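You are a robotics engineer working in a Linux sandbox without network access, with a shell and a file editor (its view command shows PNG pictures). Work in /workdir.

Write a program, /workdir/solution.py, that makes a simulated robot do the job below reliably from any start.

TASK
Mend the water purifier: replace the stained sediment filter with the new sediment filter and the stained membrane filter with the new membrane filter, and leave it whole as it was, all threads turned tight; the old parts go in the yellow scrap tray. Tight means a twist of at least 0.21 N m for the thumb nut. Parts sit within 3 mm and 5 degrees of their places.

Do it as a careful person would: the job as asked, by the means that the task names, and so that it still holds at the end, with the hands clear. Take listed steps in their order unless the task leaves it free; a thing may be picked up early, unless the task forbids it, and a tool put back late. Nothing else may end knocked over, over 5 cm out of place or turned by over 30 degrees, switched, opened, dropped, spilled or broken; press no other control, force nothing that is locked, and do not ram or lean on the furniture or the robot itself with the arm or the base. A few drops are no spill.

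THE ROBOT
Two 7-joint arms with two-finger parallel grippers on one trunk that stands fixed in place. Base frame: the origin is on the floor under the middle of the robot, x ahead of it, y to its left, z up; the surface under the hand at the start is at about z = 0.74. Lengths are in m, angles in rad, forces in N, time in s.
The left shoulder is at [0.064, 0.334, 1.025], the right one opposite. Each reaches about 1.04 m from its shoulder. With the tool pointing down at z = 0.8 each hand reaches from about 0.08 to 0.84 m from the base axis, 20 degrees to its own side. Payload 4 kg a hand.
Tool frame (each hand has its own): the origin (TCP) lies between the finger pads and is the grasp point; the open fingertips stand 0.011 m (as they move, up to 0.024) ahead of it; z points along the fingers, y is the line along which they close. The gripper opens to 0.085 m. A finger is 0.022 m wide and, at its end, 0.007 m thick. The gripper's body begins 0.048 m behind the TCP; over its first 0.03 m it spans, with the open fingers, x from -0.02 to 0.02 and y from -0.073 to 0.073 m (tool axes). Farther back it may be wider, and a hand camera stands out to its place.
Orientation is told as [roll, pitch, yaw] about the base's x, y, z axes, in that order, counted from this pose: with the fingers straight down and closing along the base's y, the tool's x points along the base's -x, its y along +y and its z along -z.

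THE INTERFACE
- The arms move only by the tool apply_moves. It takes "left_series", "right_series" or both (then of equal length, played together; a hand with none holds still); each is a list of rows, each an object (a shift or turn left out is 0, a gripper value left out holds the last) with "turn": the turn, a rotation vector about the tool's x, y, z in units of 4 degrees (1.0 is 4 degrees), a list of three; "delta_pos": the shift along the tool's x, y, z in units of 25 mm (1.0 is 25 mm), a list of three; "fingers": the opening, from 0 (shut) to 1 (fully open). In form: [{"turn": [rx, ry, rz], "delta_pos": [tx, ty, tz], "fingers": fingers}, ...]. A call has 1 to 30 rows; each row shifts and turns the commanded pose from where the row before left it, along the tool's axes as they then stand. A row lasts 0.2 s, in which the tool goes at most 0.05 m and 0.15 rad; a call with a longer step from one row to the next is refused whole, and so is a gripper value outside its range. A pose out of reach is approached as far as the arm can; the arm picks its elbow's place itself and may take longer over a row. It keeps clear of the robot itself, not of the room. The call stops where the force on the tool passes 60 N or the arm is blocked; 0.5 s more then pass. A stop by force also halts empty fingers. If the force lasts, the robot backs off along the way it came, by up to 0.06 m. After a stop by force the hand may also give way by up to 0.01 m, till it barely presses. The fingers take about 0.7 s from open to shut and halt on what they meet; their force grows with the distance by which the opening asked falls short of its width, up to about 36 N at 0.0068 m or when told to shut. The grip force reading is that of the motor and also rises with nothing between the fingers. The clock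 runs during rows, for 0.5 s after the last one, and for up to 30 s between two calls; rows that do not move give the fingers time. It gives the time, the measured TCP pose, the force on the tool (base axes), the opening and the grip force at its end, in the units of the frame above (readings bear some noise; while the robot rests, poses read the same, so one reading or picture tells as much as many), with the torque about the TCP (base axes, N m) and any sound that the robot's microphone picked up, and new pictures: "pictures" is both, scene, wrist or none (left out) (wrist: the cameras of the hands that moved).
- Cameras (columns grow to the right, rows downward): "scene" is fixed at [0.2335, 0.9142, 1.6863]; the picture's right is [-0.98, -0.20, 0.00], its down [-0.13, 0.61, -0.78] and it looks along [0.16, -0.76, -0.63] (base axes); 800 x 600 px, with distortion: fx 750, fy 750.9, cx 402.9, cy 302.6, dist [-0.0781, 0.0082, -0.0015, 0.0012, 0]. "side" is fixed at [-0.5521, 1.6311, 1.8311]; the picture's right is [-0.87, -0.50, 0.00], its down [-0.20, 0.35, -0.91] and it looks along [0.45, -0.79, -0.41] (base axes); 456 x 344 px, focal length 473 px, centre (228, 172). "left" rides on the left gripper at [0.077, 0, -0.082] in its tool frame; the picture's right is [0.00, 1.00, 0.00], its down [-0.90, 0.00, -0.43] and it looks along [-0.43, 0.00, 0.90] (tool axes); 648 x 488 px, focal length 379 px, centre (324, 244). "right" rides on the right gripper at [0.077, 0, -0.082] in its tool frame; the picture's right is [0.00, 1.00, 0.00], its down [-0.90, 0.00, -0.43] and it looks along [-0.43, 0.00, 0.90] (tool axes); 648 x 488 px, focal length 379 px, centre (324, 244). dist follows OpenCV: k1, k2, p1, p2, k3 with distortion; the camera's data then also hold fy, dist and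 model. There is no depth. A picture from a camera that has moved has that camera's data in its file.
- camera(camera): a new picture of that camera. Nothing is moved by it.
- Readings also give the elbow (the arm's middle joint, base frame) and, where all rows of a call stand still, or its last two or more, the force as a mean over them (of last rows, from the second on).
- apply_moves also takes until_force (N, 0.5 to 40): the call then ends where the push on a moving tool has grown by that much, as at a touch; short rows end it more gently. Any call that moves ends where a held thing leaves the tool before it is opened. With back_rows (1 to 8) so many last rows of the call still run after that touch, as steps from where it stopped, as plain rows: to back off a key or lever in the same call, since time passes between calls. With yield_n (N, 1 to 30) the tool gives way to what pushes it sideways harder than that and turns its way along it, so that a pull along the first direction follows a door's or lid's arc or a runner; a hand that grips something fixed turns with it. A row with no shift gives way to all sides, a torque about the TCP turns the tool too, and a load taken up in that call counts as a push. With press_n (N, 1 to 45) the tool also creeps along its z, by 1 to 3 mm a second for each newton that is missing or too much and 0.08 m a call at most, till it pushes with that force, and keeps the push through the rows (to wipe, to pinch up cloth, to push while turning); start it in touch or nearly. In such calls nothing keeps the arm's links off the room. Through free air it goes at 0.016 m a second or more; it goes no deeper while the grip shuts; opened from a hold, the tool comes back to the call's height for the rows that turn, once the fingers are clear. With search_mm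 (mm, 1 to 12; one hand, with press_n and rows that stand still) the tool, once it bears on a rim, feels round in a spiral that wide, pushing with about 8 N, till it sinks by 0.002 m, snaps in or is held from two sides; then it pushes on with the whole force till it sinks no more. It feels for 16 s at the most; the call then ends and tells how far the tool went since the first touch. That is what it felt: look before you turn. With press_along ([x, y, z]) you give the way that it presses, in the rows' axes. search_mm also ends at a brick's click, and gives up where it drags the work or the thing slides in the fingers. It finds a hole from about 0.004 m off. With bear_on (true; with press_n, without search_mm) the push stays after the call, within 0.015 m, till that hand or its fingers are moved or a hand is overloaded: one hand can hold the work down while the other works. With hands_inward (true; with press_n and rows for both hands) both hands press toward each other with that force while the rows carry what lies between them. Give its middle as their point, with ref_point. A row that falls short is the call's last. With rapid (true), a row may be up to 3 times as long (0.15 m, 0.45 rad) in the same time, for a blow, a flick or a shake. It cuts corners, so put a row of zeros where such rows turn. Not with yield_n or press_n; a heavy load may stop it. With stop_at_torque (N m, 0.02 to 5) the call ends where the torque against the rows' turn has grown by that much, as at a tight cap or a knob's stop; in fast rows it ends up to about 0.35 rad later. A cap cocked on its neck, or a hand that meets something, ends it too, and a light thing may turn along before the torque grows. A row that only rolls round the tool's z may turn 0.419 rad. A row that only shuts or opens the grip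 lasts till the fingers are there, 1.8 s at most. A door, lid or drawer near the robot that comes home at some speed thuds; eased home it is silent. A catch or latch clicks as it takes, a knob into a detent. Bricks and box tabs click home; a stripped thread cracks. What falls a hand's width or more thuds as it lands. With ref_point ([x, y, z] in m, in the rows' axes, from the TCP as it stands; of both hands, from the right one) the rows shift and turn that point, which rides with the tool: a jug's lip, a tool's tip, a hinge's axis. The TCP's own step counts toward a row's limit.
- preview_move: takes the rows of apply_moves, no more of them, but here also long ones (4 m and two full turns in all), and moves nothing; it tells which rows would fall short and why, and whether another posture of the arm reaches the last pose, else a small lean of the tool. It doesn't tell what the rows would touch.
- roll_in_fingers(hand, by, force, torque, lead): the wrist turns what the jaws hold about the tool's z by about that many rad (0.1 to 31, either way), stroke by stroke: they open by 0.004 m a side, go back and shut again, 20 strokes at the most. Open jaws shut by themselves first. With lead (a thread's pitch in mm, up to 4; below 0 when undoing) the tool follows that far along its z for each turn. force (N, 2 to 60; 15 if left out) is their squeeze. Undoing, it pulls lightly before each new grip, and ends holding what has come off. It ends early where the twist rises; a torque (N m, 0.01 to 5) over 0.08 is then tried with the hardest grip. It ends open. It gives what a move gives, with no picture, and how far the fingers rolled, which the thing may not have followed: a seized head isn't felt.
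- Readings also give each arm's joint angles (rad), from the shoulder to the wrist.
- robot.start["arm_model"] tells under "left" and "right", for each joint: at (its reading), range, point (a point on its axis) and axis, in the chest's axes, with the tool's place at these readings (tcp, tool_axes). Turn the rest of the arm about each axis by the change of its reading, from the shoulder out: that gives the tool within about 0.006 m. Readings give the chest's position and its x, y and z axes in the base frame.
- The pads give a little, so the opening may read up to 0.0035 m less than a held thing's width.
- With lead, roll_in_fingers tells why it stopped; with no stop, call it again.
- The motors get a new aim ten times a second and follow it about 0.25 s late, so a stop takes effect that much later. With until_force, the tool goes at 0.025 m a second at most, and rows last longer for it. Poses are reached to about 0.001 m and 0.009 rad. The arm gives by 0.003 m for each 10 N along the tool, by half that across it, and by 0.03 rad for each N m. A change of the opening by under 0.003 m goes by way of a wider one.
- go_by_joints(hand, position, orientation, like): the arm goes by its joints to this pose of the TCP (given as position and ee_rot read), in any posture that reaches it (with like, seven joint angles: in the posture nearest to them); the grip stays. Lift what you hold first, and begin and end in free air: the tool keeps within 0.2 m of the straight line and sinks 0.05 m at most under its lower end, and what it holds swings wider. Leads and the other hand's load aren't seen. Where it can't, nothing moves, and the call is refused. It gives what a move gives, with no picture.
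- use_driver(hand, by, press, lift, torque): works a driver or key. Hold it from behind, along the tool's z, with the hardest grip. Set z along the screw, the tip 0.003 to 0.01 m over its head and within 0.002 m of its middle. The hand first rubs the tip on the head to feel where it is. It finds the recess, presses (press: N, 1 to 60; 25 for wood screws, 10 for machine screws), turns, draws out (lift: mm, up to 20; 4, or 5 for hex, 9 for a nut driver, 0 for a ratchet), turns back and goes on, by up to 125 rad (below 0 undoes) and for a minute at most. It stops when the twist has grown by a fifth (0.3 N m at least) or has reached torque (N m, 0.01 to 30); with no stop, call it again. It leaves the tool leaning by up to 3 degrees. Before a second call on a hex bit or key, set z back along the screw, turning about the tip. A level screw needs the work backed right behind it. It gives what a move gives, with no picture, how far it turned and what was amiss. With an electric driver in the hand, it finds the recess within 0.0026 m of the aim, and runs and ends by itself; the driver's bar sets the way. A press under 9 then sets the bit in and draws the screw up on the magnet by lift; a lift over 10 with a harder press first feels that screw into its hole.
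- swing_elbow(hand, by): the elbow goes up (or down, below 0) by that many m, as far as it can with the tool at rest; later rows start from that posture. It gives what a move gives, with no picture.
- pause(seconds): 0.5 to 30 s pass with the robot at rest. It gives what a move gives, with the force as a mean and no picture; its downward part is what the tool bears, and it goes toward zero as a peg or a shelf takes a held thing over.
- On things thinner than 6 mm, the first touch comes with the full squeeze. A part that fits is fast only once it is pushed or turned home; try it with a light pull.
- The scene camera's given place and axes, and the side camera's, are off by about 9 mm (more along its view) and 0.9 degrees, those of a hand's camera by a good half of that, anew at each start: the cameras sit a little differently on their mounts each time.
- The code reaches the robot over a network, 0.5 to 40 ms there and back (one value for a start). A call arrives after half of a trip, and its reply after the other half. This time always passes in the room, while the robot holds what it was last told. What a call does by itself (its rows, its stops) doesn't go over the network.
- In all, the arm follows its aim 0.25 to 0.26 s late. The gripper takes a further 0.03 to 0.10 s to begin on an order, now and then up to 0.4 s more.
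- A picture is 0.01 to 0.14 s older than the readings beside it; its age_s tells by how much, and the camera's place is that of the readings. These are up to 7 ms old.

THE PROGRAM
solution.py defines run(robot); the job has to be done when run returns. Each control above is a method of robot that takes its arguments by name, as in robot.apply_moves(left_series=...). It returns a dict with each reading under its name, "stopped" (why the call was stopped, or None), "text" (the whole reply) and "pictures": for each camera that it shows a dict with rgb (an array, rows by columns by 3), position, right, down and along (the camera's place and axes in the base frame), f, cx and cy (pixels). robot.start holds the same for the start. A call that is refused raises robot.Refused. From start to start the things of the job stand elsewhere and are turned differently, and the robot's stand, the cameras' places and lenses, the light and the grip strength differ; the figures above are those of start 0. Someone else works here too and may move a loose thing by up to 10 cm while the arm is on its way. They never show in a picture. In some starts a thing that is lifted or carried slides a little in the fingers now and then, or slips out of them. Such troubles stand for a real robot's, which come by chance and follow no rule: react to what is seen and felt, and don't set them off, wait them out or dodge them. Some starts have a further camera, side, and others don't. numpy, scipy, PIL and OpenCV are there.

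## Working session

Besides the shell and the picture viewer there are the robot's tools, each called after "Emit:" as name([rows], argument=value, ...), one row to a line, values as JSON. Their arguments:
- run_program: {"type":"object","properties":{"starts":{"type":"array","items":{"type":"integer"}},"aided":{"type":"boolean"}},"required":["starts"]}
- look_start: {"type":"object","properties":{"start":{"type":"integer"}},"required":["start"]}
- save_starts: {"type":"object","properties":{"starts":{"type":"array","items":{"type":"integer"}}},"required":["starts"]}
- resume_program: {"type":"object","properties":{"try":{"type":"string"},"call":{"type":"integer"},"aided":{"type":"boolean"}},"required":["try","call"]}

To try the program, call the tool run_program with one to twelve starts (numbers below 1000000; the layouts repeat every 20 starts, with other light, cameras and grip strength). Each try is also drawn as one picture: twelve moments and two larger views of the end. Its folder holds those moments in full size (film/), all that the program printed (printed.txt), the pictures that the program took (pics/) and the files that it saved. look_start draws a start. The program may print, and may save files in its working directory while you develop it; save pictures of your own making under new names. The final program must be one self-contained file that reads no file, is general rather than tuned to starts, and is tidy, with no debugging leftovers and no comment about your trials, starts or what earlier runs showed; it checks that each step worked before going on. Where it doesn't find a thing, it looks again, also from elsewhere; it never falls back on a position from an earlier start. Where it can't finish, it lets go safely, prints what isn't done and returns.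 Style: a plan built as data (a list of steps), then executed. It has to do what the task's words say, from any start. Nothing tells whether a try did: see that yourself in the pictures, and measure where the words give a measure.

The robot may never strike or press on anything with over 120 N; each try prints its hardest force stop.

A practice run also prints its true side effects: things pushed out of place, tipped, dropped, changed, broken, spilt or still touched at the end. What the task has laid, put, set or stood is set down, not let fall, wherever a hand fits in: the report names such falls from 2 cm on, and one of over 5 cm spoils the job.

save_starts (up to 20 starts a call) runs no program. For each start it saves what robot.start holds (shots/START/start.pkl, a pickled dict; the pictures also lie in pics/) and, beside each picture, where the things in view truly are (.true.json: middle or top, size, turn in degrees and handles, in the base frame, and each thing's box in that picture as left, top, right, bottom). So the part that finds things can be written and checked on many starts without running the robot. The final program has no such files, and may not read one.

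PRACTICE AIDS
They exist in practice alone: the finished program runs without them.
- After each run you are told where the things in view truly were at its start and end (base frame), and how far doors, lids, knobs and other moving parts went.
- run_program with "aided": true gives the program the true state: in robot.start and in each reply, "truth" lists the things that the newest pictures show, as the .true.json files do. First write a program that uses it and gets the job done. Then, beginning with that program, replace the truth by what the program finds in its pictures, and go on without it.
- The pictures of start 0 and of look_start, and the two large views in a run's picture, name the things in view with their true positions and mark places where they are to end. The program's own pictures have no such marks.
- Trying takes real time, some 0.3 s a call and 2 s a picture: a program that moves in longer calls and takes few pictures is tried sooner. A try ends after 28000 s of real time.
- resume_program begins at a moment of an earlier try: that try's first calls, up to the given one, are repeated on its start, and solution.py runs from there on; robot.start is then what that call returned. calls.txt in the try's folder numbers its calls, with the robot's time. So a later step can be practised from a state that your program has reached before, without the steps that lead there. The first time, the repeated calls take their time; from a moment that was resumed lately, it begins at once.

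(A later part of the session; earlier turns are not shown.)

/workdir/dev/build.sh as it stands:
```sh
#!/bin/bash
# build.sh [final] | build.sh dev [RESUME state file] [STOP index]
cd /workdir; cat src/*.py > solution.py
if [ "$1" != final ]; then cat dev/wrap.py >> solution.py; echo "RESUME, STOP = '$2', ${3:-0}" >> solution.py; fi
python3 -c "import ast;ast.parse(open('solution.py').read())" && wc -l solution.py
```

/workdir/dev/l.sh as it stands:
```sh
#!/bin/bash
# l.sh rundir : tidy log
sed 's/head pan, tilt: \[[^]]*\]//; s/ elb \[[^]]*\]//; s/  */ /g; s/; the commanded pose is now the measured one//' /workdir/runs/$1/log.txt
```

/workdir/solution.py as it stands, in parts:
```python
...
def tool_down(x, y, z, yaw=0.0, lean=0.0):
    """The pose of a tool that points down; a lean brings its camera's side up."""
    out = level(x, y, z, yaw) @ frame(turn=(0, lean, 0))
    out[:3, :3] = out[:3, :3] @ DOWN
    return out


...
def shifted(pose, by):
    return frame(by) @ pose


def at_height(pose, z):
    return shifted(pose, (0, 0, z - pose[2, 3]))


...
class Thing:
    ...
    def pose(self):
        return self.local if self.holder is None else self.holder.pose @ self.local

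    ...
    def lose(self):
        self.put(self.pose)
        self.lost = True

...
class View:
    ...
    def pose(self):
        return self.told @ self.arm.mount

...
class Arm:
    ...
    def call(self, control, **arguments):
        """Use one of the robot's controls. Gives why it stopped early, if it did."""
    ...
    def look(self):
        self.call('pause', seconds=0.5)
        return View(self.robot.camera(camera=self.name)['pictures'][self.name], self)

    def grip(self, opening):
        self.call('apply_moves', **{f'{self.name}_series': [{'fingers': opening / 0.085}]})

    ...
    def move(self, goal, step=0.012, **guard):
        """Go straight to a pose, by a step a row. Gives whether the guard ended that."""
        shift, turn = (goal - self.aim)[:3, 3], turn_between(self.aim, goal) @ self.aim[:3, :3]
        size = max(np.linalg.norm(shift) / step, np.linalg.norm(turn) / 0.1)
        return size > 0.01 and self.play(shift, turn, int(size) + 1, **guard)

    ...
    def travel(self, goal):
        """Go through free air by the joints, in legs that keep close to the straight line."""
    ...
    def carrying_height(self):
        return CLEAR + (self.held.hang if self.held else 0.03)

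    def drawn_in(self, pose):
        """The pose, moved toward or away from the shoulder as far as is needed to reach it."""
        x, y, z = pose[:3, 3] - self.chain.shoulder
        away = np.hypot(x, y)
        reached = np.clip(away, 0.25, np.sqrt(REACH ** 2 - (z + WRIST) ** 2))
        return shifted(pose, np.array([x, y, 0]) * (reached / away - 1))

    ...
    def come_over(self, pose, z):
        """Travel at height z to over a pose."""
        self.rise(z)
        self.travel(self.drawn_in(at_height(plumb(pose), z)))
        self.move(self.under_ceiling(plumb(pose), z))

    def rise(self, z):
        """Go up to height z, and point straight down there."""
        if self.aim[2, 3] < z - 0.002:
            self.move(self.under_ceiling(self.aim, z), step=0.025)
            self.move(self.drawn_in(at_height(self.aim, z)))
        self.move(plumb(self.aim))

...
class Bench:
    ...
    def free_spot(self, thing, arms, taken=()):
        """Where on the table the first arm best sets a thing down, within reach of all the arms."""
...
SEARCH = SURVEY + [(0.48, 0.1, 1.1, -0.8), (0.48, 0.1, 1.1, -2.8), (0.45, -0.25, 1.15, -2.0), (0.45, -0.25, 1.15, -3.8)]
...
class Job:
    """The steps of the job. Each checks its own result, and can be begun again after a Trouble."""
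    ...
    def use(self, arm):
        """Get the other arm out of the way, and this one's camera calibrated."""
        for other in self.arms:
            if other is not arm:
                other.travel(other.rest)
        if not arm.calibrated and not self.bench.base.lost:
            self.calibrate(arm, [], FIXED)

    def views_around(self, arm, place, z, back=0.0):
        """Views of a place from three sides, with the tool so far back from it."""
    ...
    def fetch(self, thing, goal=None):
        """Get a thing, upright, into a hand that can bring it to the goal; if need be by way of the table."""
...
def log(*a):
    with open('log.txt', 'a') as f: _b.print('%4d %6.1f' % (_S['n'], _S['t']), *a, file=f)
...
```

```bash
cd /workdir; dev/l.sh 025_start22 | awk '$2>177 && $2<720' | grep -vE 'sup 0.[012]|joints|LOOK (left|right) $' | sed 's/ M \[[^]]*\]//' | cut -c1-170 | head -100
```

```text
 74 177.7 r grip [ 575.9 -213.3 850.7] rot [0.796, -0.002, -1.573] F [0.9, 1.0, 0.6] w 0.0852
 74 177.7 PRINT drop: dropped on purpose
 75 179.4 r rows6 [ 574.8 -215.3 990.9] rot [0.799, -0.002, -1.571] F [-0.2, 0.4, 0.2] w 0.0852
 76 181.6 r rows8 [ 575.6 -213.4 990.2] rot [0.004, 0.005, -1.569] F [-0.5, -0.1, -1.1] w 0.0852
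 85 197.5 fit first pipe sup 0.36 moved [ 2.2 0.5 -0. ] at [ 669.2 -207.5 740. ] -53.7 err [-4.8 -4.5 5.5] -3.7 tilt 90
 85 197.5 fit first pipe sup 0.76 moved [ 2.2 11.8 -0. ] at [468.2 -70.2 740. ] -88.1 err [ 42.2 66.8 -168.5] -2.1 tilt 0
 85 197.5 fit first pipe sup 0.40 moved [ 3. 0.6 -0. ] at [ 475. -162.4 740. ] -88.6 err [ 49. -25.4 -168.5] -2.6 tilt 0
 85 197.5 fit first pipe sup 0.39 moved [ 5.2 -8.2 -0. ] at [ 471.2 -117.2 740. ] -81.6 err [ 45.2 19.8 -168.5] 4.4 tilt 0
 85 197.5 fit first pipe sup 0.36 moved [ 1.1 -4.5 9.3] at [ 446.1 -209.5 784.3] -110.9 err [ 14.6 -69.5 -125.6] -24.9 tilt 0
 85 197.5 fit first pipe' sup 0.70 moved [-0.9 2. 0. ] at [ 669.1 -209. 740. ] 129.9 err [ 0.8 -1.2 0.6] -0.1 tilt 90
 85 197.5 fit first pipe'' sup 0.35 moved [ 1.8 -6.1 0. ] at [ 668.8 -208.1 740. ] -49.9 err [-5.2 -5.1 6.5] 0.1 tilt 90
 94 243.4 fit first pipe sup 0.44 moved [-8.6 -4.5 0.5] at [439.4 66.5 775.5] -56.3 err [ 15.1 208.9 -134.1] 29.7 tilt 0
 94 243.4 fit first pipe sup 0.89 moved [-0.9 -7.6 4.4] at [ 426.1 -137.6 909.4] -85.3 err [-0.1 -0.5 1. ] 0.7 tilt 0
 96 264.8 r grip [442.8 77.8 989.4] rot [-0.002, -0.003, -0.979] F [0.7, 1.1, 0.3] w 0.04
 98 265.8 fit purifier sup 0.74 moved [ 0.2 0.1 -0. ] at [420.2 -62. 740. ] -85.6 err [ 0.2 -1. -0. ] 0.4 tilt 0
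 98 265.8 fit new membrane filter sup 0.63 moved [0.1 0.7 0. ] at [607.1 122.9 740. ] -0.0 err [ 0.1 -0.1 -0. ] 0.0 tilt 0
 98 265.8 PRINT drop: the first pipe is not where it was
 107 283.8 fit first pipe sup 0.33 moved [ 6.9 -3.5 -0.6] at [424.9 -61.5 904.4] -90.5 err [-3.9 78.3 -4.6] -4.5 tilt 0
 107 283.8 fit first pipe' sup 0.34 moved [ -9.5 -8.1 -22.2] at [435.5 71.9 752.8] 105.1 err [ 17.6 210.2 -161.3] 11.1 tilt 0
 111 310.8 fit first pipe sup 0.49 moved [11. 1.5 0. ] at [ 663. -203.5 740. ] -43.3 err [-11. -0.5 5.6] 6.7 tilt 90
 111 310.8 fit first pipe sup 0.47 moved [ 6.5 -9.4 5.3] at [ 382.5 -199.4 780.3] -87.2 err [ -47.3 -60.7 -128.7] -1.2 tilt 0
 111 310.8 fit first pipe' sup 0.69 moved [ 9.7 -0.7 -0. ] at [ 673.7 -205.7 740. ] 130.1 err [5.4 2.1 0.6] 0.1 tilt 90
 111 310.8 fit first pipe'' sup 0.45 moved [11.5 -0.5 -0. ] at [ 675.5 -205.5 740. ] -49.7 err [ 1.5 -2.5 6.4] 0.3 tilt 90
 121 334.9 fit first pipe sup 0.37 moved [-0.7 -0.7 -0. ] at [ 669.3 -208.7 740. ] 131.2 err [-4.7 -5.7 5.5] 1.2 tilt 90
 121 334.9 fit first pipe' sup 0.76 moved [ 4.5 -7.1 0. ] at [ 668.5 -209.1 740. ] 129.5 err [ 0.2 -1.4 0.6] -0.5 tilt 90
 121 334.9 fit first pipe'' sup 0.33 moved [ 1.9 -7. 0. ] at [ 668.9 -209. 740. ] 129.9 err [-5.1 -6. 6.5] -0.1 tilt 90
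 121 334.9 fit first pipe'' sup 0.31 moved [ 2.1 -3.8 17.3] at [ 486.1 -166.8 792.3] 81.9 err [ 59.8 -31.2 -115.3] -12.1 tilt 0
 123 365.5 r grip [ 668.5 -209.3 990.1] rot [-0.002, 0.0, -0.882] F [0.0, 0.4, 0.2] w 0.04
 125 366.5 fit first pipe' sup 0.90 moved [-0.3 -0.1 -0. ] at [ 668.1 -209.2 740. ] 130.3 err [-0.2 -1.4 0.6] 0.3 tilt 90
 126 372.4 r rows25 until_force=5 [ 667.9 -209.5 864.4] rot [-0.002, 0.002, -0.864] F [-0.6, -0.2, 0.2] w 0.04
 128 373.4 fit first pipe' sup 0.77 moved [ 0.2 -0.2 0. ] at [ 668.3 -209.5 740. ] 130.1 err [ 0. -1.7 0.6] 0.1 tilt 90
 128 373.4 fit first pipe' sup 0.81 moved [-0.1 0.1 0. ] at [ 668.3 -209.4 740. ] 130.1 err [-0. -1.6 0.6] 0.1 tilt 90
 129 377.1 r rows12 until_force=5 [ 668.1 -209.7 809.4] rot [-0.002, 0.002, -0.864] F [-0.1, 0.5, 0.3] w 0.04
 130 378.8 r rows10 until_force=5 [ 668.9 -209.4 793.2] rot [-0.002, 0.0, -0.864] F [-0.1, -0.4, 0.8] w 0.04 FORCE
 130 378.8 PRINT drop: the right hand met something on its way down
 131 380.9 r rows8 [ 668.8 -210.3 991.1] rot [0.002, 0.0, -0.873] F [0.4, -0.5, -1.4] w 0.04
 133 391.7 r grip [ 668.7 -209.7 990. ] rot [-0.003, 0.002, 2.272] F [-0.6, -0.6, 0.5] w 0.04
 135 392.7 fit first pipe' sup 0.79 moved [ 0.1 0.3 -0. ] at [ 668.4 -209.1 740. ] 129.4 err [ 0.1 -1.4 0.6] -0.6 tilt 90
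 136 398.4 r rows25 until_force=5 [ 668.2 -209.4 865.5] rot [-0.002, 0.0, 2.257] F [0.0, 0.3, 0.6] w 0.04
 138 399.5 fit first pipe' sup 0.71 moved [-0.2 0.1 0. ] at [ 668.2 -209.1 740. ] 129.6 err [-0. -1.3 0.6] -0.4 tilt 90
 138 399.5 fit first pipe' sup 0.73 moved [ 0.1 -0. 0. ] at [ 668.3 -209.1 740. ] 129.5 err [ 0. -1.4 0.6] -0.5 tilt 90
 139 402.9 r rows12 until_force=5 [ 667.1 -208.7 810. ] rot [-0.002, 0.0, 2.257] F [-0.1, 0.2, -0.7] w 0.04
 140 405.4 r rows10 until_force=5 [ 667.6 -209.4 765.1] rot [-0.002, -0.002, 2.257] F [-0.2, -0.3, 0.5] w 0.04
 141 406.6 r grip [ 668.7 -209.4 765. ] rot [-0.002, -0.002, 2.257] F [0.6, 0.1, 0.3] w 0.014
 142 408.5 r rows7 until_force=12 [ 667.7 -209.4 794.6] rot [-0.002, 0.0, 2.257] F [-0.4, -0.2, -1.0] w 0.014
 143 410.6 r rows8 [ 667.1 -210.2 988. ] rot [-0.002, 0.0, 2.257] F [0.4, 0.5, -0.4] w 0.014
 146 418.2 LOOK right held first pipe err [-0.1 -0.2 0.2] -0.0 tilt 90
 147 424.8 r rows30 until_force=5 [ 567.7 -159.8 838.9] rot [0.0, -0.002, 0.785] F [0.1, 0.1, -0.9] w 0.014
 148 426.7 r rows7 until_force=5 [ 566.9 -160.7 803.7] rot [0.0, -0.002, 0.785] F [0.2, -0.5, 0.3] w 0.014
 149 430.3 r rows30 until_force=3 [ 567.6 -160.5 765.1] rot [0.0, -0.002, 0.785] F [0.0, -0.4, 2.0] w 0.014 FORCE
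 150 431.5 r grip [ 567.6 -160.5 765. ] rot [0.0, -0.002, 0.785] F [-0.2, 0.8, 0.4] w 0.0401
 151 433.8 r rows9 [ 568.1 -159.4 989.6] rot [-0.002, -0.002, 0.785] F [0.2, -0.6, -0.3] w 0.0401
 153 434.8 fit first pipe' sup 0.81 moved [0.2 0. 0. ] at [ 568.2 -160.1 740. ] 45.0 err [ 0.4 -0.4 0.6] -0.0 tilt 90
 155 450.7 r grip [ 604.8 -143.4 989.9] rot [0.0, -0.001, -0.787] F [0.4, 0.1, 0.5] w 0.0361
 157 451.7 fit first pipe' sup 0.59 moved [ 0.1 -0.8 -0. ] at [ 568.3 -160.9 740. ] 45.8 err [ 0.6 -1.1 0.6] 0.8 tilt 90
 158 457.4 r rows25 until_force=5 [ 603.3 -143.2 867.9] rot [-0.002, 0.0, -0.772] F [0.7, 0.4, 0.5] w 0.0361
 160 458.5 fit first pipe' sup 0.78 moved [-0.1 0.2 -0. ] at [ 568.2 -160.7 740. ] 45.2 err [ 0.5 -1. 0.6] 0.2 tilt 90
 160 458.5 fit first pipe' sup 0.74 moved [ 0. -0. -0.] at [ 568.3 -160.8 740. ] 45.4 err [ 0.6 -1. 0.6] 0.4 tilt 90
 161 461.8 r rows12 until_force=5 [ 604.1 -144. 813.2] rot [-0.002, -0.515, -0.777] F [-0.4, -0.1, -0.4] w 0.0361
 162 464.4 r rows10 until_force=5 [ 604.4 -143.3 767.5] rot [-0.002, -0.515, -0.777] F [0.7, 0.4, 0.1] w 0.0361
 163 465.3 r grip [ 604.4 -143.3 767.6] rot [-0.002, -0.515, -0.777] F [0.2, 0.6, 0.9] w 0.0188
 164 467.2 r rows7 until_force=12 [ 604.6 -143.5 797.2] rot [0.0, -0.515, -0.777] F [-0.1, 0.5, -0.3] w 0.0188
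 165 469.4 r rows8 [ 604.4 -143.4 989.4] rot [-0.002, -0.513, -0.777] F [0.6, -0.1, -0.7] w 0.0188
 166 471.9 r rows6 [ 605. -142.4 988.5] rot [0.0, -0.002, -0.777] F [0.1, -0.5, -0.5] w 0.0188
 169 486.0 LOOK right held first pipe err [-0.1 0.8 -0.6] -0.0 tilt 61
 170 488.8 r rows11 [ 583.6 -257.8 991.3] rot [0.003, 1.049, 1.576] F [-0.1, 0.2, -0.3] w 0.0188
 171 495.4 r rows30 until_force=5 [ 584.8 -256.8 841.5] rot [0.005, 1.047, 1.576] F [-0.1, -0.9, 0.1] w 0.0188
 172 498.1 r rows11 until_force=5 [ 583.4 -256.3 787.3] rot [0.003, 1.045, 1.574] F [-0.3, 0.6, -0.5] w 0.0188
 173 500.9 r rows30 until_force=3 [ 585.1 -257.6 761.8] rot [0.003, 1.047, 1.574] F [0.7, -0.8, 0.5] w 0.0188 FORCE
 174 501.8 r grip [ 583.9 -256.8 761.7] rot [0.003, 1.047, 1.574] F [0.2, 0.5, 0.6] w 0.0356
 175 504.3 r rows10 [ 583.1 -257.8 990.2] rot [0.002, 1.044, 1.574] F [-0.2, -0.3, -0.1] w 0.0356
 176 507.1 r rows11 [ 583.9 -256.9 990. ] rot [0.0, 0.002, 1.574] F [-0.2, 0.1, 0.0] w 0.0356
 178 508.1 fit first pipe sup 0.45 moved [ 4.5 -5.7 -0. ] at [ 627.6 -281.4 740. ] 176.6 err [0.6 2.6 5.5] 4.6 tilt 90
 180 514.6 r grip [ 627.5 -282. 990.1] rot [-0.002, -0.002, 3.082] F [-0.4, -0.6, 0.3] w 0.0407
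 182 515.6 fit scrap tray sup 0.59 moved [-0.2 0.8 0. ] at [ 433.7 -374.2 740. ] 81.2 err [-0.3 -0.2 18.5] 0.2 tilt None
 182 515.6 fit first pipe sup 0.36 moved [ 1.2 -2.1 -0. ] at [ 628.8 -283.5 740. ] 171.6 err [1.8 0.5 5.5] -0.4 tilt 90
 182 515.6 fit first pipe sup 0.57 moved [ 1.3 -2.4 -0. ] at [ 626.3 -291.4 740. ] 172.1 err [-0.7 -7.4 5.5] 0.1 tilt 90
 182 515.6 fit new sediment filter sup 0.52 moved [-0.3 0. -0. ] at [ 665.7 -385.5 740. ] -105.0 err [-0.3 -0.5 0. ] 0.0 tilt 0
 183 523.5 r rows30 until_force=5 [ 626.1 -290.5 842.9] rot [-0.002, -0.005, 3.019] F [-0.1, 0.2, 1.0] w 0.0407
 184 525.3 r rows6 until_force=5 [ 626.2 -292.1 813.5] rot [-0.002, -0.003, 3.011] F [0.7, -0.4, 0.5] w 0.0407
 186 526.3 PRINT drop: the first pipe is not where it was
 187 529.6 r rows8 [ 624.8 -291.7 988.8] rot [-0.002, -0.002, 3.011] F [0.8, -0.9, -0.5] w 0.0407
 196 550.5 fit first pipe sup 0.34 moved [-2.2 4.2 -0. ] at [ 622.8 -287.8 740. ] 171.4 err [-4.2 -3.8 5.5] -0.6 tilt 90
 196 550.5 fit first pipe' sup 0.66 moved [ 4.6 -3.5 0. ] at [ 626.6 -292.5 740. ] 171.5 err [ 0.7 -1.1 0.6] -0.5 tilt 90
 198 577.2 r grip [ 626.3 -292.5 990.2] rot [-0.002, 0.0, 2.991] F [-0.1, 1.1, 1.2] w 0.0407
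 200 578.2 fit scrap tray sup 0.58 moved [-0.1 0.8 -0. ] at [ 433.8 -374.2 740. ] 81.3 err [-0.2 -0.2 18.5] 0.3 tilt None
 200 578.2 fit first pipe' sup 0.75 moved [-0.3 0.1 -0. ] at [ 626.3 -292.4 740. ] 170.8 err [ 0.5 -1.1 0.6] -1.2 tilt 90
 200 578.2 fit new sediment filter sup 0.51 moved [-0.3 0.1 0. ] at [ 665.7 -385.5 740. ] -105.0 err [-0.3 -0.5 0. ] 0.0 tilt 0
 201 584.4 r rows25 until_force=5 [ 626.2 -292.4 865. ] rot [-0.002, -0.002, 2.983] F [0.5, -0.7, 0.0] w 0.0407
 203 585.4 fit first pipe' sup 0.60 moved [-0.2 -0.1 0. ] at [ 626.1 -292.5 740. ] 171.4 err [ 0.3 -1.1 0.6] -0.6 tilt 90
 203 585.4 fit first pipe' sup 0.64 moved [-0. -0.1 0. ] at [ 626.1 -292.5 740. ] 171.1 err [ 0.3 -1.2 0.6] -0.9 tilt 90
 204 588.9 r rows12 until_force=5 [ 626.6 -292.5 809.6] rot [-0.002, -0.002, 2.983] F [0.8, -0.1, -0.1] w 0.0407
 205 591.4 r rows10 until_force=5 [ 626.6 -293.3 764.5] rot [-0.002, -0.002, 2.983] F [0.5, 0.0, 0.6] w 0.0407
 206 592.5 r grip [ 626.6 -293.4 764.7] rot [-0.002, 0.0, 2.983] F [0.4, 0.1, 0.4] w 0.014
 207 594.5 r rows7 until_force=12 [ 627.2 -292.2 795.1] rot [-0.002, 0.0, 2.983] F [-0.4, 0.6, -0.3] w 0.014
 208 596.8 r rows8 [ 626.7 -293.7 987.8] rot [-0.002, -0.002, 2.983] F [0.6, 0.3, 0.4] w 0.014
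 211 607.3 LOOK right held first pipe err [ 0.1 -0.5 -0.1] 0.1 tilt 90
 212 614.0 r rows30 until_force=5 [ 567.9 -160.9 843. ] rot [0.002, 0.0, 0.787] F [-0.6, 0.3, 0.8] w 0.014
 213 616.2 r rows8 until_force=5 [ 567.4 -160.6 803.9] rot [0.002, 0.002, 0.787] F [0.1, 0.8, -0.5] w 0.014
 214 619.7 r rows30 until_force=3 [ 567. -160.1 764.8] rot [0.002, 0.0, 0.787] F [-0.5, -0.4, 1.0] w 0.014 FORCE
```

```bash
cd /workdir; dev/l.sh 025_start33 | awk '$2>215 && $2<450' | grep -vE 'sup 0.[012]|joints|LOOK (left|right) $' | sed 's/ M \[[^]]*\]//' | cut -c1-150 | head -48
```

```text
 86 217.1 r rows9 [ 352.4 -170. 990.1] rot [-0.799, 0.0, -1.306] F [0.1, 0.2, -0.4] w 0.0135
 87 220.1 r rows12 [ 351.9 -170. 850. ] rot [-0.796, 0.0, -1.308] F [0.2, 1.2, -0.1] w 0.0135
 88 221.4 r grip [ 352.1 -170. 850.4] rot [-0.796, 0.0, -1.305] F [-0.2, -1.2, 0.0] w 0.0854
 88 221.4 PRINT drop: dropped on purpose
 89 223.1 r rows6 [ 351.9 -169.2 991.3] rot [-0.794, 0.0, -1.306] F [-0.1, -0.7, -0.1] w 0.0854 heard: thud
 90 225.4 r rows9 [ 353.2 -169.2 989.5] rot [0.003, 0.002, -1.309] F [-0.1, 0.1, -0.6] w 0.0854
 99 242.1 fit first pipe sup 0.72 moved [-1. 1.6 -0. ] at [ 462. -215.4 740. ] -89.1 err [ -46. -48.4 -168.5] -1.1 tilt 0
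 99 242.1 fit first pipe sup 0.76 moved [ 2.4 4.2 -0. ] at [ 501.4 -263.8 740. ] -1.6 err [ -6.6 -96.8 -168.5] 86.4 tilt 0
 99 242.1 fit first pipe sup 0.43 moved [8. 4.2 4.1] at [483. -32.8 779.1] -69.0 err [ -29.5 136.3 -130.2] 19.0 tilt 0
 99 242.1 fit first pipe sup 0.80 moved [ 6.1 -6.9 3.7] at [ 508.1 -166.9 908.7] -89.1 err [-0.3 0.6 0.2] -1.1 tilt 0
 99 242.1 fit first pipe' sup 0.44 moved [7.5 3.5 0. ] at [ 476.5 -225.5 740. ] -87.1 err [ -38.9 -58.9 -173.4] 0.9 tilt 0
 99 242.1 fit first pipe' sup 0.30 moved [-7. -5. 3.6] at [ 468. -300. 747.6] 87.5 err [ -32.6 -132.6 -165.7] -4.5 tilt 0
 99 242.1 fit first pipe' sup 0.34 moved [ 7.5 -3.6 -12.4] at [ 470.5 -220.6 762.6] 104.8 err [ -29. -50.7 -152.2] 12.8 tilt 0
 99 242.1 fit first pipe'' sup 0.35 moved [ -0. -17.4 17.1] at [ 511. -174.4 922.1] -88.6 err [-0.9 -1.9 13. ] -0.6 tilt 0
 108 281.1 fit first pipe sup 0.35 moved [-0.8 4.4 -0. ] at [ 555.2 -221.6 740. ] -91.6 err [ 47.2 -54.6 -168.5] -3.6 tilt 0
 108 281.1 fit first pipe sup 0.32 moved [ 3.1 -0.5 1.6] at [457.1 -76.5 776.6] -73.5 err [ -50.8 90.9 -131.8] 14.5 tilt 0
 108 281.1 fit first pipe sup 0.66 moved [-2.9 -5.9 3.4] at [ 508.1 -165.9 908.4] -88.3 err [-0.3 1.1 -0.1] -0.3 tilt 0
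 108 281.1 fit first pipe' sup 0.41 moved [11.3 -1. -8.2] at [ 507.3 -263. 766.8] -178.6 err [ -0.4 -86.2 -149. ] 89.4 tilt 0
 108 281.1 fit first pipe'' sup 0.33 moved [-0.4 8. -0. ] at [ 555.6 -221. 740. ] -90.8 err [ 47.6 -54. -167.6] -2.8 tilt 0
 108 281.1 fit first pipe'' sup 0.37 moved [-8.7 -2.9 -2.2] at [ 496.3 -171.9 902.8] -87.8 err [-6.7 -1.8 -5.9] 0.2 tilt 0
 110 303.1 r grip [ 508.7 -256.2 989.6] rot [0.002, -0.002, -3.117] F [-0.6, -0.1, -0.4] w 0.0396
 112 304.1 fit scrap tray sup 0.69 moved [-0.6 0.1 -0. ] at [ 557.1 -371.4 740. ] -93.0 err [-1.9 0.6 18.5] 0.0 tilt None
 112 304.1 PRINT drop: the first pipe is not where it was
 121 325.2 fit first pipe sup 0.63 moved [2.5 3.1 3.7] at [ 507.5 -165.9 908.7] 91.3 err [-0.6 1.2 0.2] -0.7 tilt 0
 125 355.4 fit first pipe sup 0.70 moved [-12.3 -12.3 -0. ] at [609.7 -25.3 740. ] 91.6 err [ 101.7 141.7 -168.5] -0.4 tilt 0
 125 355.4 fit first pipe sup 0.42 moved [ 14.9 -3.5 -14.7] at [ 471.9 -373.5 729.3] -93.1 err [ -40.9 -208.9 -180.2] -5.1 tilt 0
 125 355.4 fit first pipe sup 0.33 moved [ 13.2 -5.3 -13.7] at [ 464.2 -435.3 730.3] -99.3 err [ -48.2 -268.4 -178.9] -11.3 tilt 0
 125 355.4 fit first pipe sup 0.52 moved [ 7. 0.1 10.5] at [ 500. -258.9 785.5] -179.7 err [ -13. -92.2 -123.8] 88.3 tilt 0
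 125 355.4 fit first pipe sup 0.30 moved [ 5.1 -7.1 25. ] at [ 456.1 -221.1 800. ] 92.7 err [ -58. -53. -109.8] 0.7 tilt 0
 125 355.4 fit first pipe sup 0.51 moved [ 8. -1.3 11.7] at [456. -2.3 786.7] 105.9 err [ -54.7 163.4 -122. ] 13.9 tilt 0
 125 355.4 fit first pipe sup 0.54 moved [ 16. 2.7 -36.4] at [ 497. -205.3 868.6] -175.8 err [-10. -37.6 -39.9] -87.8 tilt 0
 125 355.4 fit first pipe sup 0.37 moved [ -5. 0.1 -15.9] at [515. -87.9 889.1] -92.2 err [ 7.6 80.6 -19.4] -4.2 tilt 0
 125 355.4 fit first pipe' sup 0.53 moved [9.9 4.7 0. ] at [802.9 -95.3 740. ] 82.0 err [ 302.3 70.7 -173.4] -10.0 tilt 0
 125 355.4 fit first pipe'' sup 0.32 moved [ -1.4 -11.4 0. ] at [ 767.6 -123.4 740. ] -101.1 err [ 259.6 43.6 -167.5] -13.1 tilt 0
 125 355.4 fit first pipe'' sup 0.56 moved [ 1.5 -5.9 12.5] at [ 515.5 -162.9 917.5] 94.4 err [2.2 1.2 8.7] 2.4 tilt 0
 125 355.4 fit first pipe'' sup 0.31 moved [ 2.1 5.4 -18.9] at [ 492.1 -199.6 886.1] -179.4 err [-13.5 -29.5 -21.9] 88.6 tilt 0
 135 383.3 fit first pipe sup 0.46 moved [ 1.5 -9.4 -18.5] at [ 470.5 -103.4 886.5] 93.1 err [-38. 62.9 -22. ] 1.1 tilt 0
 135 383.3 fit first pipe' sup 0.31 moved [ -4.7 2.3 -16.3] at [551.3 4.3 758.7] -89.3 err [ 35.2 172.1 -155.3] -1.3 tilt 0
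 145 419.7 fit first pipe sup 0.32 moved [0.8 5.9 0. ] at [550.8 -31.1 740. ] 88.7 err [ 42.8 135.9 -168.4] -3.3 tilt 0
 145 419.7 fit first pipe sup 0.36 moved [-2.5 -2.2 -0. ] at [ 556.5 -198.2 740. ] 92.1 err [ 48.5 -31.2 -168.5] 0.1 tilt 0
 145 419.7 fit first pipe sup 0.69 moved [4.1 3. 3.5] at [ 509.1 -166. 908.5] 91.8 err [0.3 1.3 0. ] -0.2 tilt 0
 145 419.7 fit first pipe'' sup 0.52 moved [-3.5 -2.1 3.2] at [ 498.5 -165.1 908.2] 91.2 err [-4.1 1.2 -0.3] -0.8 tilt 0
 145 419.7 STEP 3 unscrew first nut cpu 139
 147 442.6 r grip [500.2 69.9 988.3] rot [-0.002, -0.003, -1.546] F [-0.1, -0.1, 0.0] w 0.0437
 149 443.6 fit purifier sup 0.76 moved [-0.1 -0.5 -0. ] at [505. -90.7 740. ] -88.4 err [-1. 0.3 -0. ] -0.4 tilt 0
 149 443.6 fit new membrane filter sup 0.62 moved [ 0.1 -0.1 0. ] at [335.5 -6.7 740. ] -0.0 err [-1.5 0.3 0. ] 0.0 tilt 0
 150 445.3 r rows3 until_force=5 [500.5 69.9 978.5] rot [-0.002, -0.005, -1.545] F [-0.3, -0.2, -0.9] w 0.0437
 152 446.3 fit purifier sup 0.70 moved [ 0. -0.2 -0. ] at [505. -90.9 740. ] -88.4 err [-1. 0.1 -0. ] -0.4 tilt 0
```

```bash
cd /workdir; dev/l.sh 025_start28 | awk '$2>404' | grep -E 'fit first nut|PRINT' | grep -vE 'sup 0.[012]' | sed 's/ moved \[[^]]*\]//' | cut -c1-130 | head -40; echo; dev/l.sh 025_start33 | awk '$2>580' | grep -E 'fit first nut|PRINT' | grep -vE 'sup 0.[012]' | sed 's/ moved \[[^]]*\]//' | cut -c1-130 | head -24
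```

```text
 180 405.8 PRINT drop: dropped on purpose
 191 425.1 fit first nut sup 0.46 at [ 409.9 -289.7 776.1] -75.2 err [ -32.2 -128.7 -129.2] 0.0 tilt 0
 191 425.1 fit first nut sup 0.36 at [ 408.9 -289.3 777. ] -75.0 err [ -32.6 -128.2 -128.2] 0.0 tilt 0
 191 425.1 fit first nut sup 0.34 at [ 446.2 -137.5 894.6] -75.5 err [ 6.6 23.6 -10.8] 0.0 tilt 0
 191 425.1 fit first nut' sup 0.36 at [ 409.4 -284.9 774.9] 96.5 err [ -31.2 -126.8 -124.5] 3.5 tilt 0
 191 425.1 fit first nut' sup 0.30 at [ 410.4 -283. 778.5] 86.1 err [ -30.5 -124.8 -120.9] -6.9 tilt 0
 191 425.1 fit first nut'' sup 0.35 at [ 408.5 -287.8 774.4] -75.1 err [ -32.9 -127. -130.9] 0.0 tilt 0
 191 425.1 fit first nut'' sup 0.46 at [ 408.8 -289.6 782.4] -75.0 err [ -33.1 -128.6 -122.9] 0.0 tilt 0
 191 425.1 fit first nut'' sup 0.47 at [ 429. -125.4 896.9] -75.0 err [-11. 31.9 -9.3] 0.0 tilt 0
 191 425.1 fit first nut'' sup 0.49 at [ 451.1 -159.9 902.9] -76.4 err [ 7.2 -0.6 -3. ] 0.0 tilt 0
 200 456.5 fit first nut sup 0.33 at [ 410.7 -289.7 771.8] -74.7 err [ -31.3 -128.2 -133.5] 0.0 tilt 0
 200 456.5 fit first nut sup 0.43 at [426.4 60.3 903.1] -76.0 err [-15.6 219.4 -2.4] 0.0 tilt 0
 200 456.5 fit first nut' sup 0.36 at [ 442.1 -159. 902.6] -172.9 err [2.8 2.2 3.4] -85.9 tilt 0
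 200 456.5 fit first nut' sup 0.37 at [427.2 -17.4 899.4] -127.5 err [-10.9 147.9 -0.7] -40.5 tilt 0
 200 456.5 fit first nut'' sup 0.35 at [ 411.3 -286.6 780.5] -75.1 err [ -29.7 -125.5 -124.7] 0.0 tilt 0
 200 456.5 fit first nut'' sup 0.33 at [425.4 58.4 909.2] -75.0 err [-15.7 218.4 3.9] 0.0 tilt 0
 204 476.1 PRINT drop: the first nut is not where it was
 213 495.8 fit first nut sup 0.36 at [417.3 161.1 905.7] -86.8 err [-23.9 322.2 0.5] 0.0 tilt 0
 213 495.8 fit first nut sup 0.47 at [433. 139.7 895.8] -76.1 err [ -7.9 300. -9.5] 0.0 tilt 0
 213 495.8 fit first nut' sup 0.42 at [468.4 156.5 761.6] 38.4 err [ 23. 314.2 -138.6] -54.6 tilt 0
 213 495.8 fit first nut' sup 0.35 at [452.1 119.7 908.2] 44.9 err [ 7.4 276.7 8. ] -48.1 tilt 0
 213 495.8 fit first nut'' sup 0.51 at [412.5 143.3 895.5] -74.8 err [-26.7 301.9 -10.3] 0.0 tilt 0
 222 527.5 fit first nut sup 0.37 at [421.8 159.6 899.9] -87.2 err [-19.5 319. -5.5] 0.0 tilt 0
 222 527.5 fit first nut sup 0.34 at [333.2 275.3 740. ] -74.8 err [-107.8 436.3 -165.2] 0.0 tilt 0
 222 527.5 fit first nut sup 0.33 at [423.4 148. 901.3] -77.7 err [-18.7 303.8 -5.7] 0.0 tilt 0
 222 527.5 fit first nut sup 0.54 at [380. -37.3 914.4] -75.1 err [-60. 124.7 9. ] 0.0 tilt 0
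 222 527.5 fit first nut' sup 0.35 at [404.8 90.2 778.8] 55.7 err [ -37.1 249.8 -120.4] -37.3 tilt 0
 222 527.5 fit first nut' sup 0.36 at [423.1 131.4 897.3] -89.4 err [-17.9 295.1 -2.1] -2.4 tilt 0
 222 527.5 fit first nut' sup 0.31 at [421.8 162.7 898. ] -86.8 err [-19.3 324. -1.1] 0.2 tilt 0
 222 527.5 fit first nut'' sup 0.31 at [331.3 276.1 740. ] -74.8 err [-109.7 437.1 -165.3] 0.0 tilt 0
 222 527.5 fit first nut'' sup 0.42 at [421.6 158.5 905.8] -75.4 err [-20.1 317.7 0.3] 0.0 tilt 0
 222 527.5 fit first nut'' sup 0.30 at [436.2 160.4 897.9] -74.1 err [ -7.8 320.2 -8. ] 0.0 tilt 0
 226 547.8 PRINT drop: the first nut is not where it was
 235 563.5 fit first nut sup 0.37 at [ 449.1 -155.1 919.8] -74.1 err [ 6.6 7.7 14.2] 0.0 tilt 0
 235 563.5 fit first nut' sup 0.48 at [ 440.3 -137.3 905.6] 91.8 err [-0.6 19.9 6. ] -1.2 tilt 0
 235 563.5 fit first nut' sup 0.54 at [422.2 21.1 906.3] 47.3 err [-22.9 177.3 5.8] -45.7 tilt 0
 244 592.0 fit first nut sup 0.41 at [415.6 134.6 908.1] 46.3 err [-23.6 296.4 2.6] 0.0 tilt 0
 244 592.0 fit first nut sup 0.36 at [449.6 -59.2 900. ] 47.3 err [ 8.7 101.9 -5.3] 0.0 tilt 0
 244 592.0 fit first nut'' sup 0.30 at [468.9 153.6 777.9] 46.4 err [ 29.7 315.5 -127.6] 0.0 tilt 0
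 244 592.0 fit first nut'' sup 0.33 at [424.2 140.4 903.7] 47.1 err [-16.1 301.7 -1.5] 0.0 tilt 0

 227 581.8 PRINT drop: dropped on purpose
 238 603.1 fit first nut sup 0.40 at [332.8 275.8 740. ] -75.2 err [ 38.8 -121.2 -0.2] 0.0 tilt 0
 238 603.1 fit first nut sup 0.41 at [491.8 51.7 901. ] -76.4 err [-18.8 305.5 -4.7] 0.0 tilt 0
 238 603.1 fit first nut sup 0.31 at [490.4 72.9 902.4] -75.2 err [-20.6 324.1 -2.8] 0.0 tilt 0
 238 603.1 fit first nut sup 0.31 at [494. 14.8 924.5] -75.1 err [-16.6 266. 19.3] 0.0 tilt 0
 238 603.1 fit first nut' sup 0.46 at [487.1 71.8 898.8] 148.3 err [-18.4 318.9 -1.9] 56.3 tilt 0
 238 603.1 fit first nut' sup 0.62 at [494.2 15.8 920.2] 46.6 err [-19. 264.4 20.7] -45.4 tilt 0
 238 603.1 fit first nut'' sup 0.43 at [331.3 278.5 740. ] -75.2 err [ 37.3 -118.5 -0.3] 0.0 tilt 0
 238 603.1 fit first nut'' sup 0.37 at [492.3 53.1 904.9] -75.0 err [-18.3 303.4 -0.3] 0.0 tilt 0
 238 603.1 fit first nut'' sup 0.37 at [491.8 74.2 908. ] -75.2 err [-18.8 323.8 2.6] 0.0 tilt 0
 247 633.3 fit first nut sup 0.35 at [502.3 70.2 902.8] -90.3 err [-10.6 317.3 -3.6] 0.0 tilt 0
 247 633.3 fit first nut' sup 0.39 at [539.2 65.2 763.3] -161.3 err [ 32.7 317.1 -136.5] -73.3 tilt 0
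 247 633.3 fit first nut'' sup 0.42 at [493.7 69. 897.3] 46.5 err [-17.5 319.8 -8. ] 0.0 tilt 0
 247 633.3 fit first nut'' sup 0.31 at [510.3 49.7 895.6] 46.5 err [ -0. 300.3 -9.7] 0.0 tilt 0
 251 651.6 fit first nut'' sup 0.67 at [491.9 62.5 897.2] 46.5 err [-19.2 313.3 -8.1] 0.0 tilt 0
 254 655.2 PRINT drop: the first nut is not where it was
 263 675.1 fit first nut sup 0.35 at [502.1 70.7 902. ] -89.0 err [-11.1 319.7 -3.7] 0.0 tilt 0
 263 675.1 fit first nut sup 0.56 at [492.6 10.9 901. ] 46.0 err [-16.8 261.8 -4.4] 0.0 tilt 0
 263 675.1 fit first nut sup 0.31 at [503.5 51.9 904.3] 44.2 err [-11.3 303.1 -1.9] 0.0 tilt 0
 263 675.1 fit first nut sup 0.37 at [501.3 71. 901.3] 47.1 err [-10.9 319.9 -4.3] 0.0 tilt 0
 263 675.1 fit first nut' sup 0.36 at [508.7 112.1 933.3] 54.5 err [ -3. 362.2 34.1] -37.5 tilt 0
 263 675.1 fit first nut' sup 0.36 at [502.8 69.3 900.7] 15.3 err [-12.9 319.1 0.8] -76.7 tilt 0
 263 675.1 fit first nut' sup 0.32 at [495.4 52.2 905.8] 33.3 err [-18.6 301.5 6.2] -58.7 tilt 0
 263 675.1 fit first nut'' sup 0.32 at [494.4 14.3 911.4] 46.0 err [-15. 265.3 6. ] 0.0 tilt 0
```

```bash
cd /workdir; for f in runs/*/log.txt; do if grep -q -E 'slipped|left the tool' $f; then echo "== $f"; dev/l.sh $(basename $(dirname $f)) | grep -v ' fit ' | grep -m1 -B5 -E 'slipped' | sed 's/ M \[[^]]*\]//; s/rot \[[^]]*\]//' | cut -c1-170; fi; done; grep -l slipped runs/*/printed.txt
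```

```text
== runs/014_start0/log.txt
 388 695.6 l rows1 [531.5 203.9 905.3]  F [0.3, -0.1, -0.3] w 0.0799
 389 698.3 l rows11 until_force=5 [531.3 202.9 856.3]  F [-0.8, 0.6, -0.8] w 0.0799
 390 699.9 l grip [531.4 202.9 856.3]  F [0.1, 0.1, 1.0] w 0.0515
 391 701.9 l rows7 until_force=12 [531.1 202.9 885.8]  F [0.1, 0.5, -2.2] w 0.0515
 392 704.8 l rows8 [ 531.3 201.9 1076.6]  F [-0.7, -0.1, 0.1] w 0.0 heard: thud stopped in row 8 (left hand): the held thing left the tool
 392 704.8 PRINT put_in: the new membrane filter slipped out of the fingers
== runs/022_start32/log.txt
 42 95.7 r rows7 until_force=12 [ 378.3 -129.3 968.5]  F [0.0, 0.1, -0.3] w 0.0136
 43 96.4 r rows1 [ 377.9 -130.2 991.9]  F [0.5, -0.1, -0.4] w 0.0136
 44 99.3 r joints [ 496.3 -223.2 989.9]  F [-0.2, -0.2, -0.5] w 0.0136
 46 100.3 LOOK right held first pipe err [ 0.1 -0.7 -1.4] -0.2 tilt 0
 47 104.0 r rows17 [ 496.3 -225. 836.1]  F [0.1, 1.4, -1.2] w 0.0 heard: thud stopped in row 15 (right hand): the held thing left the tool
 47 104.0 PRINT lay_aside: the first pipe slipped out of the fingers
== runs/022_start37/log.txt
 39 84.2 r rows7 until_force=12 [410.7 -62.4 968.7]  F [0.2, 0.0, -0.9] w 0.0132 
 40 84.9 r rows1 [411. -62.3 989.9]  F [-0.8, 0.2, -0.1] w 0.0132 
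 41 88.2 r joints [415.2 127.9 989.5]  F [0.4, 0.1, -0.1] w 0.0132 
 43 89.2 LOOK right held first pipe err [-0.7 0.7 -1.3] 0.1 tilt 0
 44 93.5 r rows17 [414.7 129.3 794.2]  F [0.1, 0.0, 0.1] w 0.0 
 44 93.5 PRINT lay_aside: the first pipe slipped out of the fingers
runs/014_start0/printed.txt
runs/022_start32/printed.txt
runs/022_start37/printed.txt
```

```bash
cd /workdir; cat > dev/x7.py <<'E'
Job.find = lambda self, thing: None
def drop(self, thing):
    if thing.lost: return
    seat = thing.pose
    rng = np.random.default_rng(int(abs(seat[0, 3] * 1e6)))
    arm = self.fetch(thing)
    spot = self.bench.free_spot(thing, [arm]) if 'filter' not in thing.name else self.bench.seat(thing)
    tool = spot @ np.linalg.inv(thing.local)
    if rng.random() < 0.55 or 'filter' in thing.name:
        s = rng.random(); tool[:2, 3] = s * tool[:2, 3] + (1 - s) * seat[:2, 3]
        arm.come_over(arm.drawn_in(at_height(tool, arm.carrying_height())), arm.carrying_height())
    else:
        arm.come_over(tool, arm.carrying_height()); arm.move(shifted(tool, (0, 0, rng.uniform(0.04, 0.2))))
    arm.held = None; thing.lose(); log('DROP', thing.name, thing.pose[:3, 3] * 1000, 'base', self.bench.base.pose[:3, 3] * 1000)
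    arm.grip(arm.hold.opening); arm.call('pause', seconds=2); arm.rise(1.0)
    arm = self.arms[0]; self.use(arm)
    self.views_around(arm, thing.pose[:2, 3], 1.04, back=0.07)
def search(self):
    arm = self.arms[0]; self.use(arm)
    for viewpoint in SEARCH:
        arm.travel(tool_down(*viewpoint)); arm.look()
PLAN = [(Job.survey,), (drop, 'first pipe'), (drop, 'second pipe'), (Job.unscrew, 'first nut'), (drop, 'first nut'),
        (Job.unscrew, 'second nut'), (drop, 'second nut'), (search,), (drop, 'clamp plate'), (drop, 'new membrane filter')]
E
dev/build.sh dev; cat dev/x7.py >> solution.py
```

```text
1572 solution.py
```

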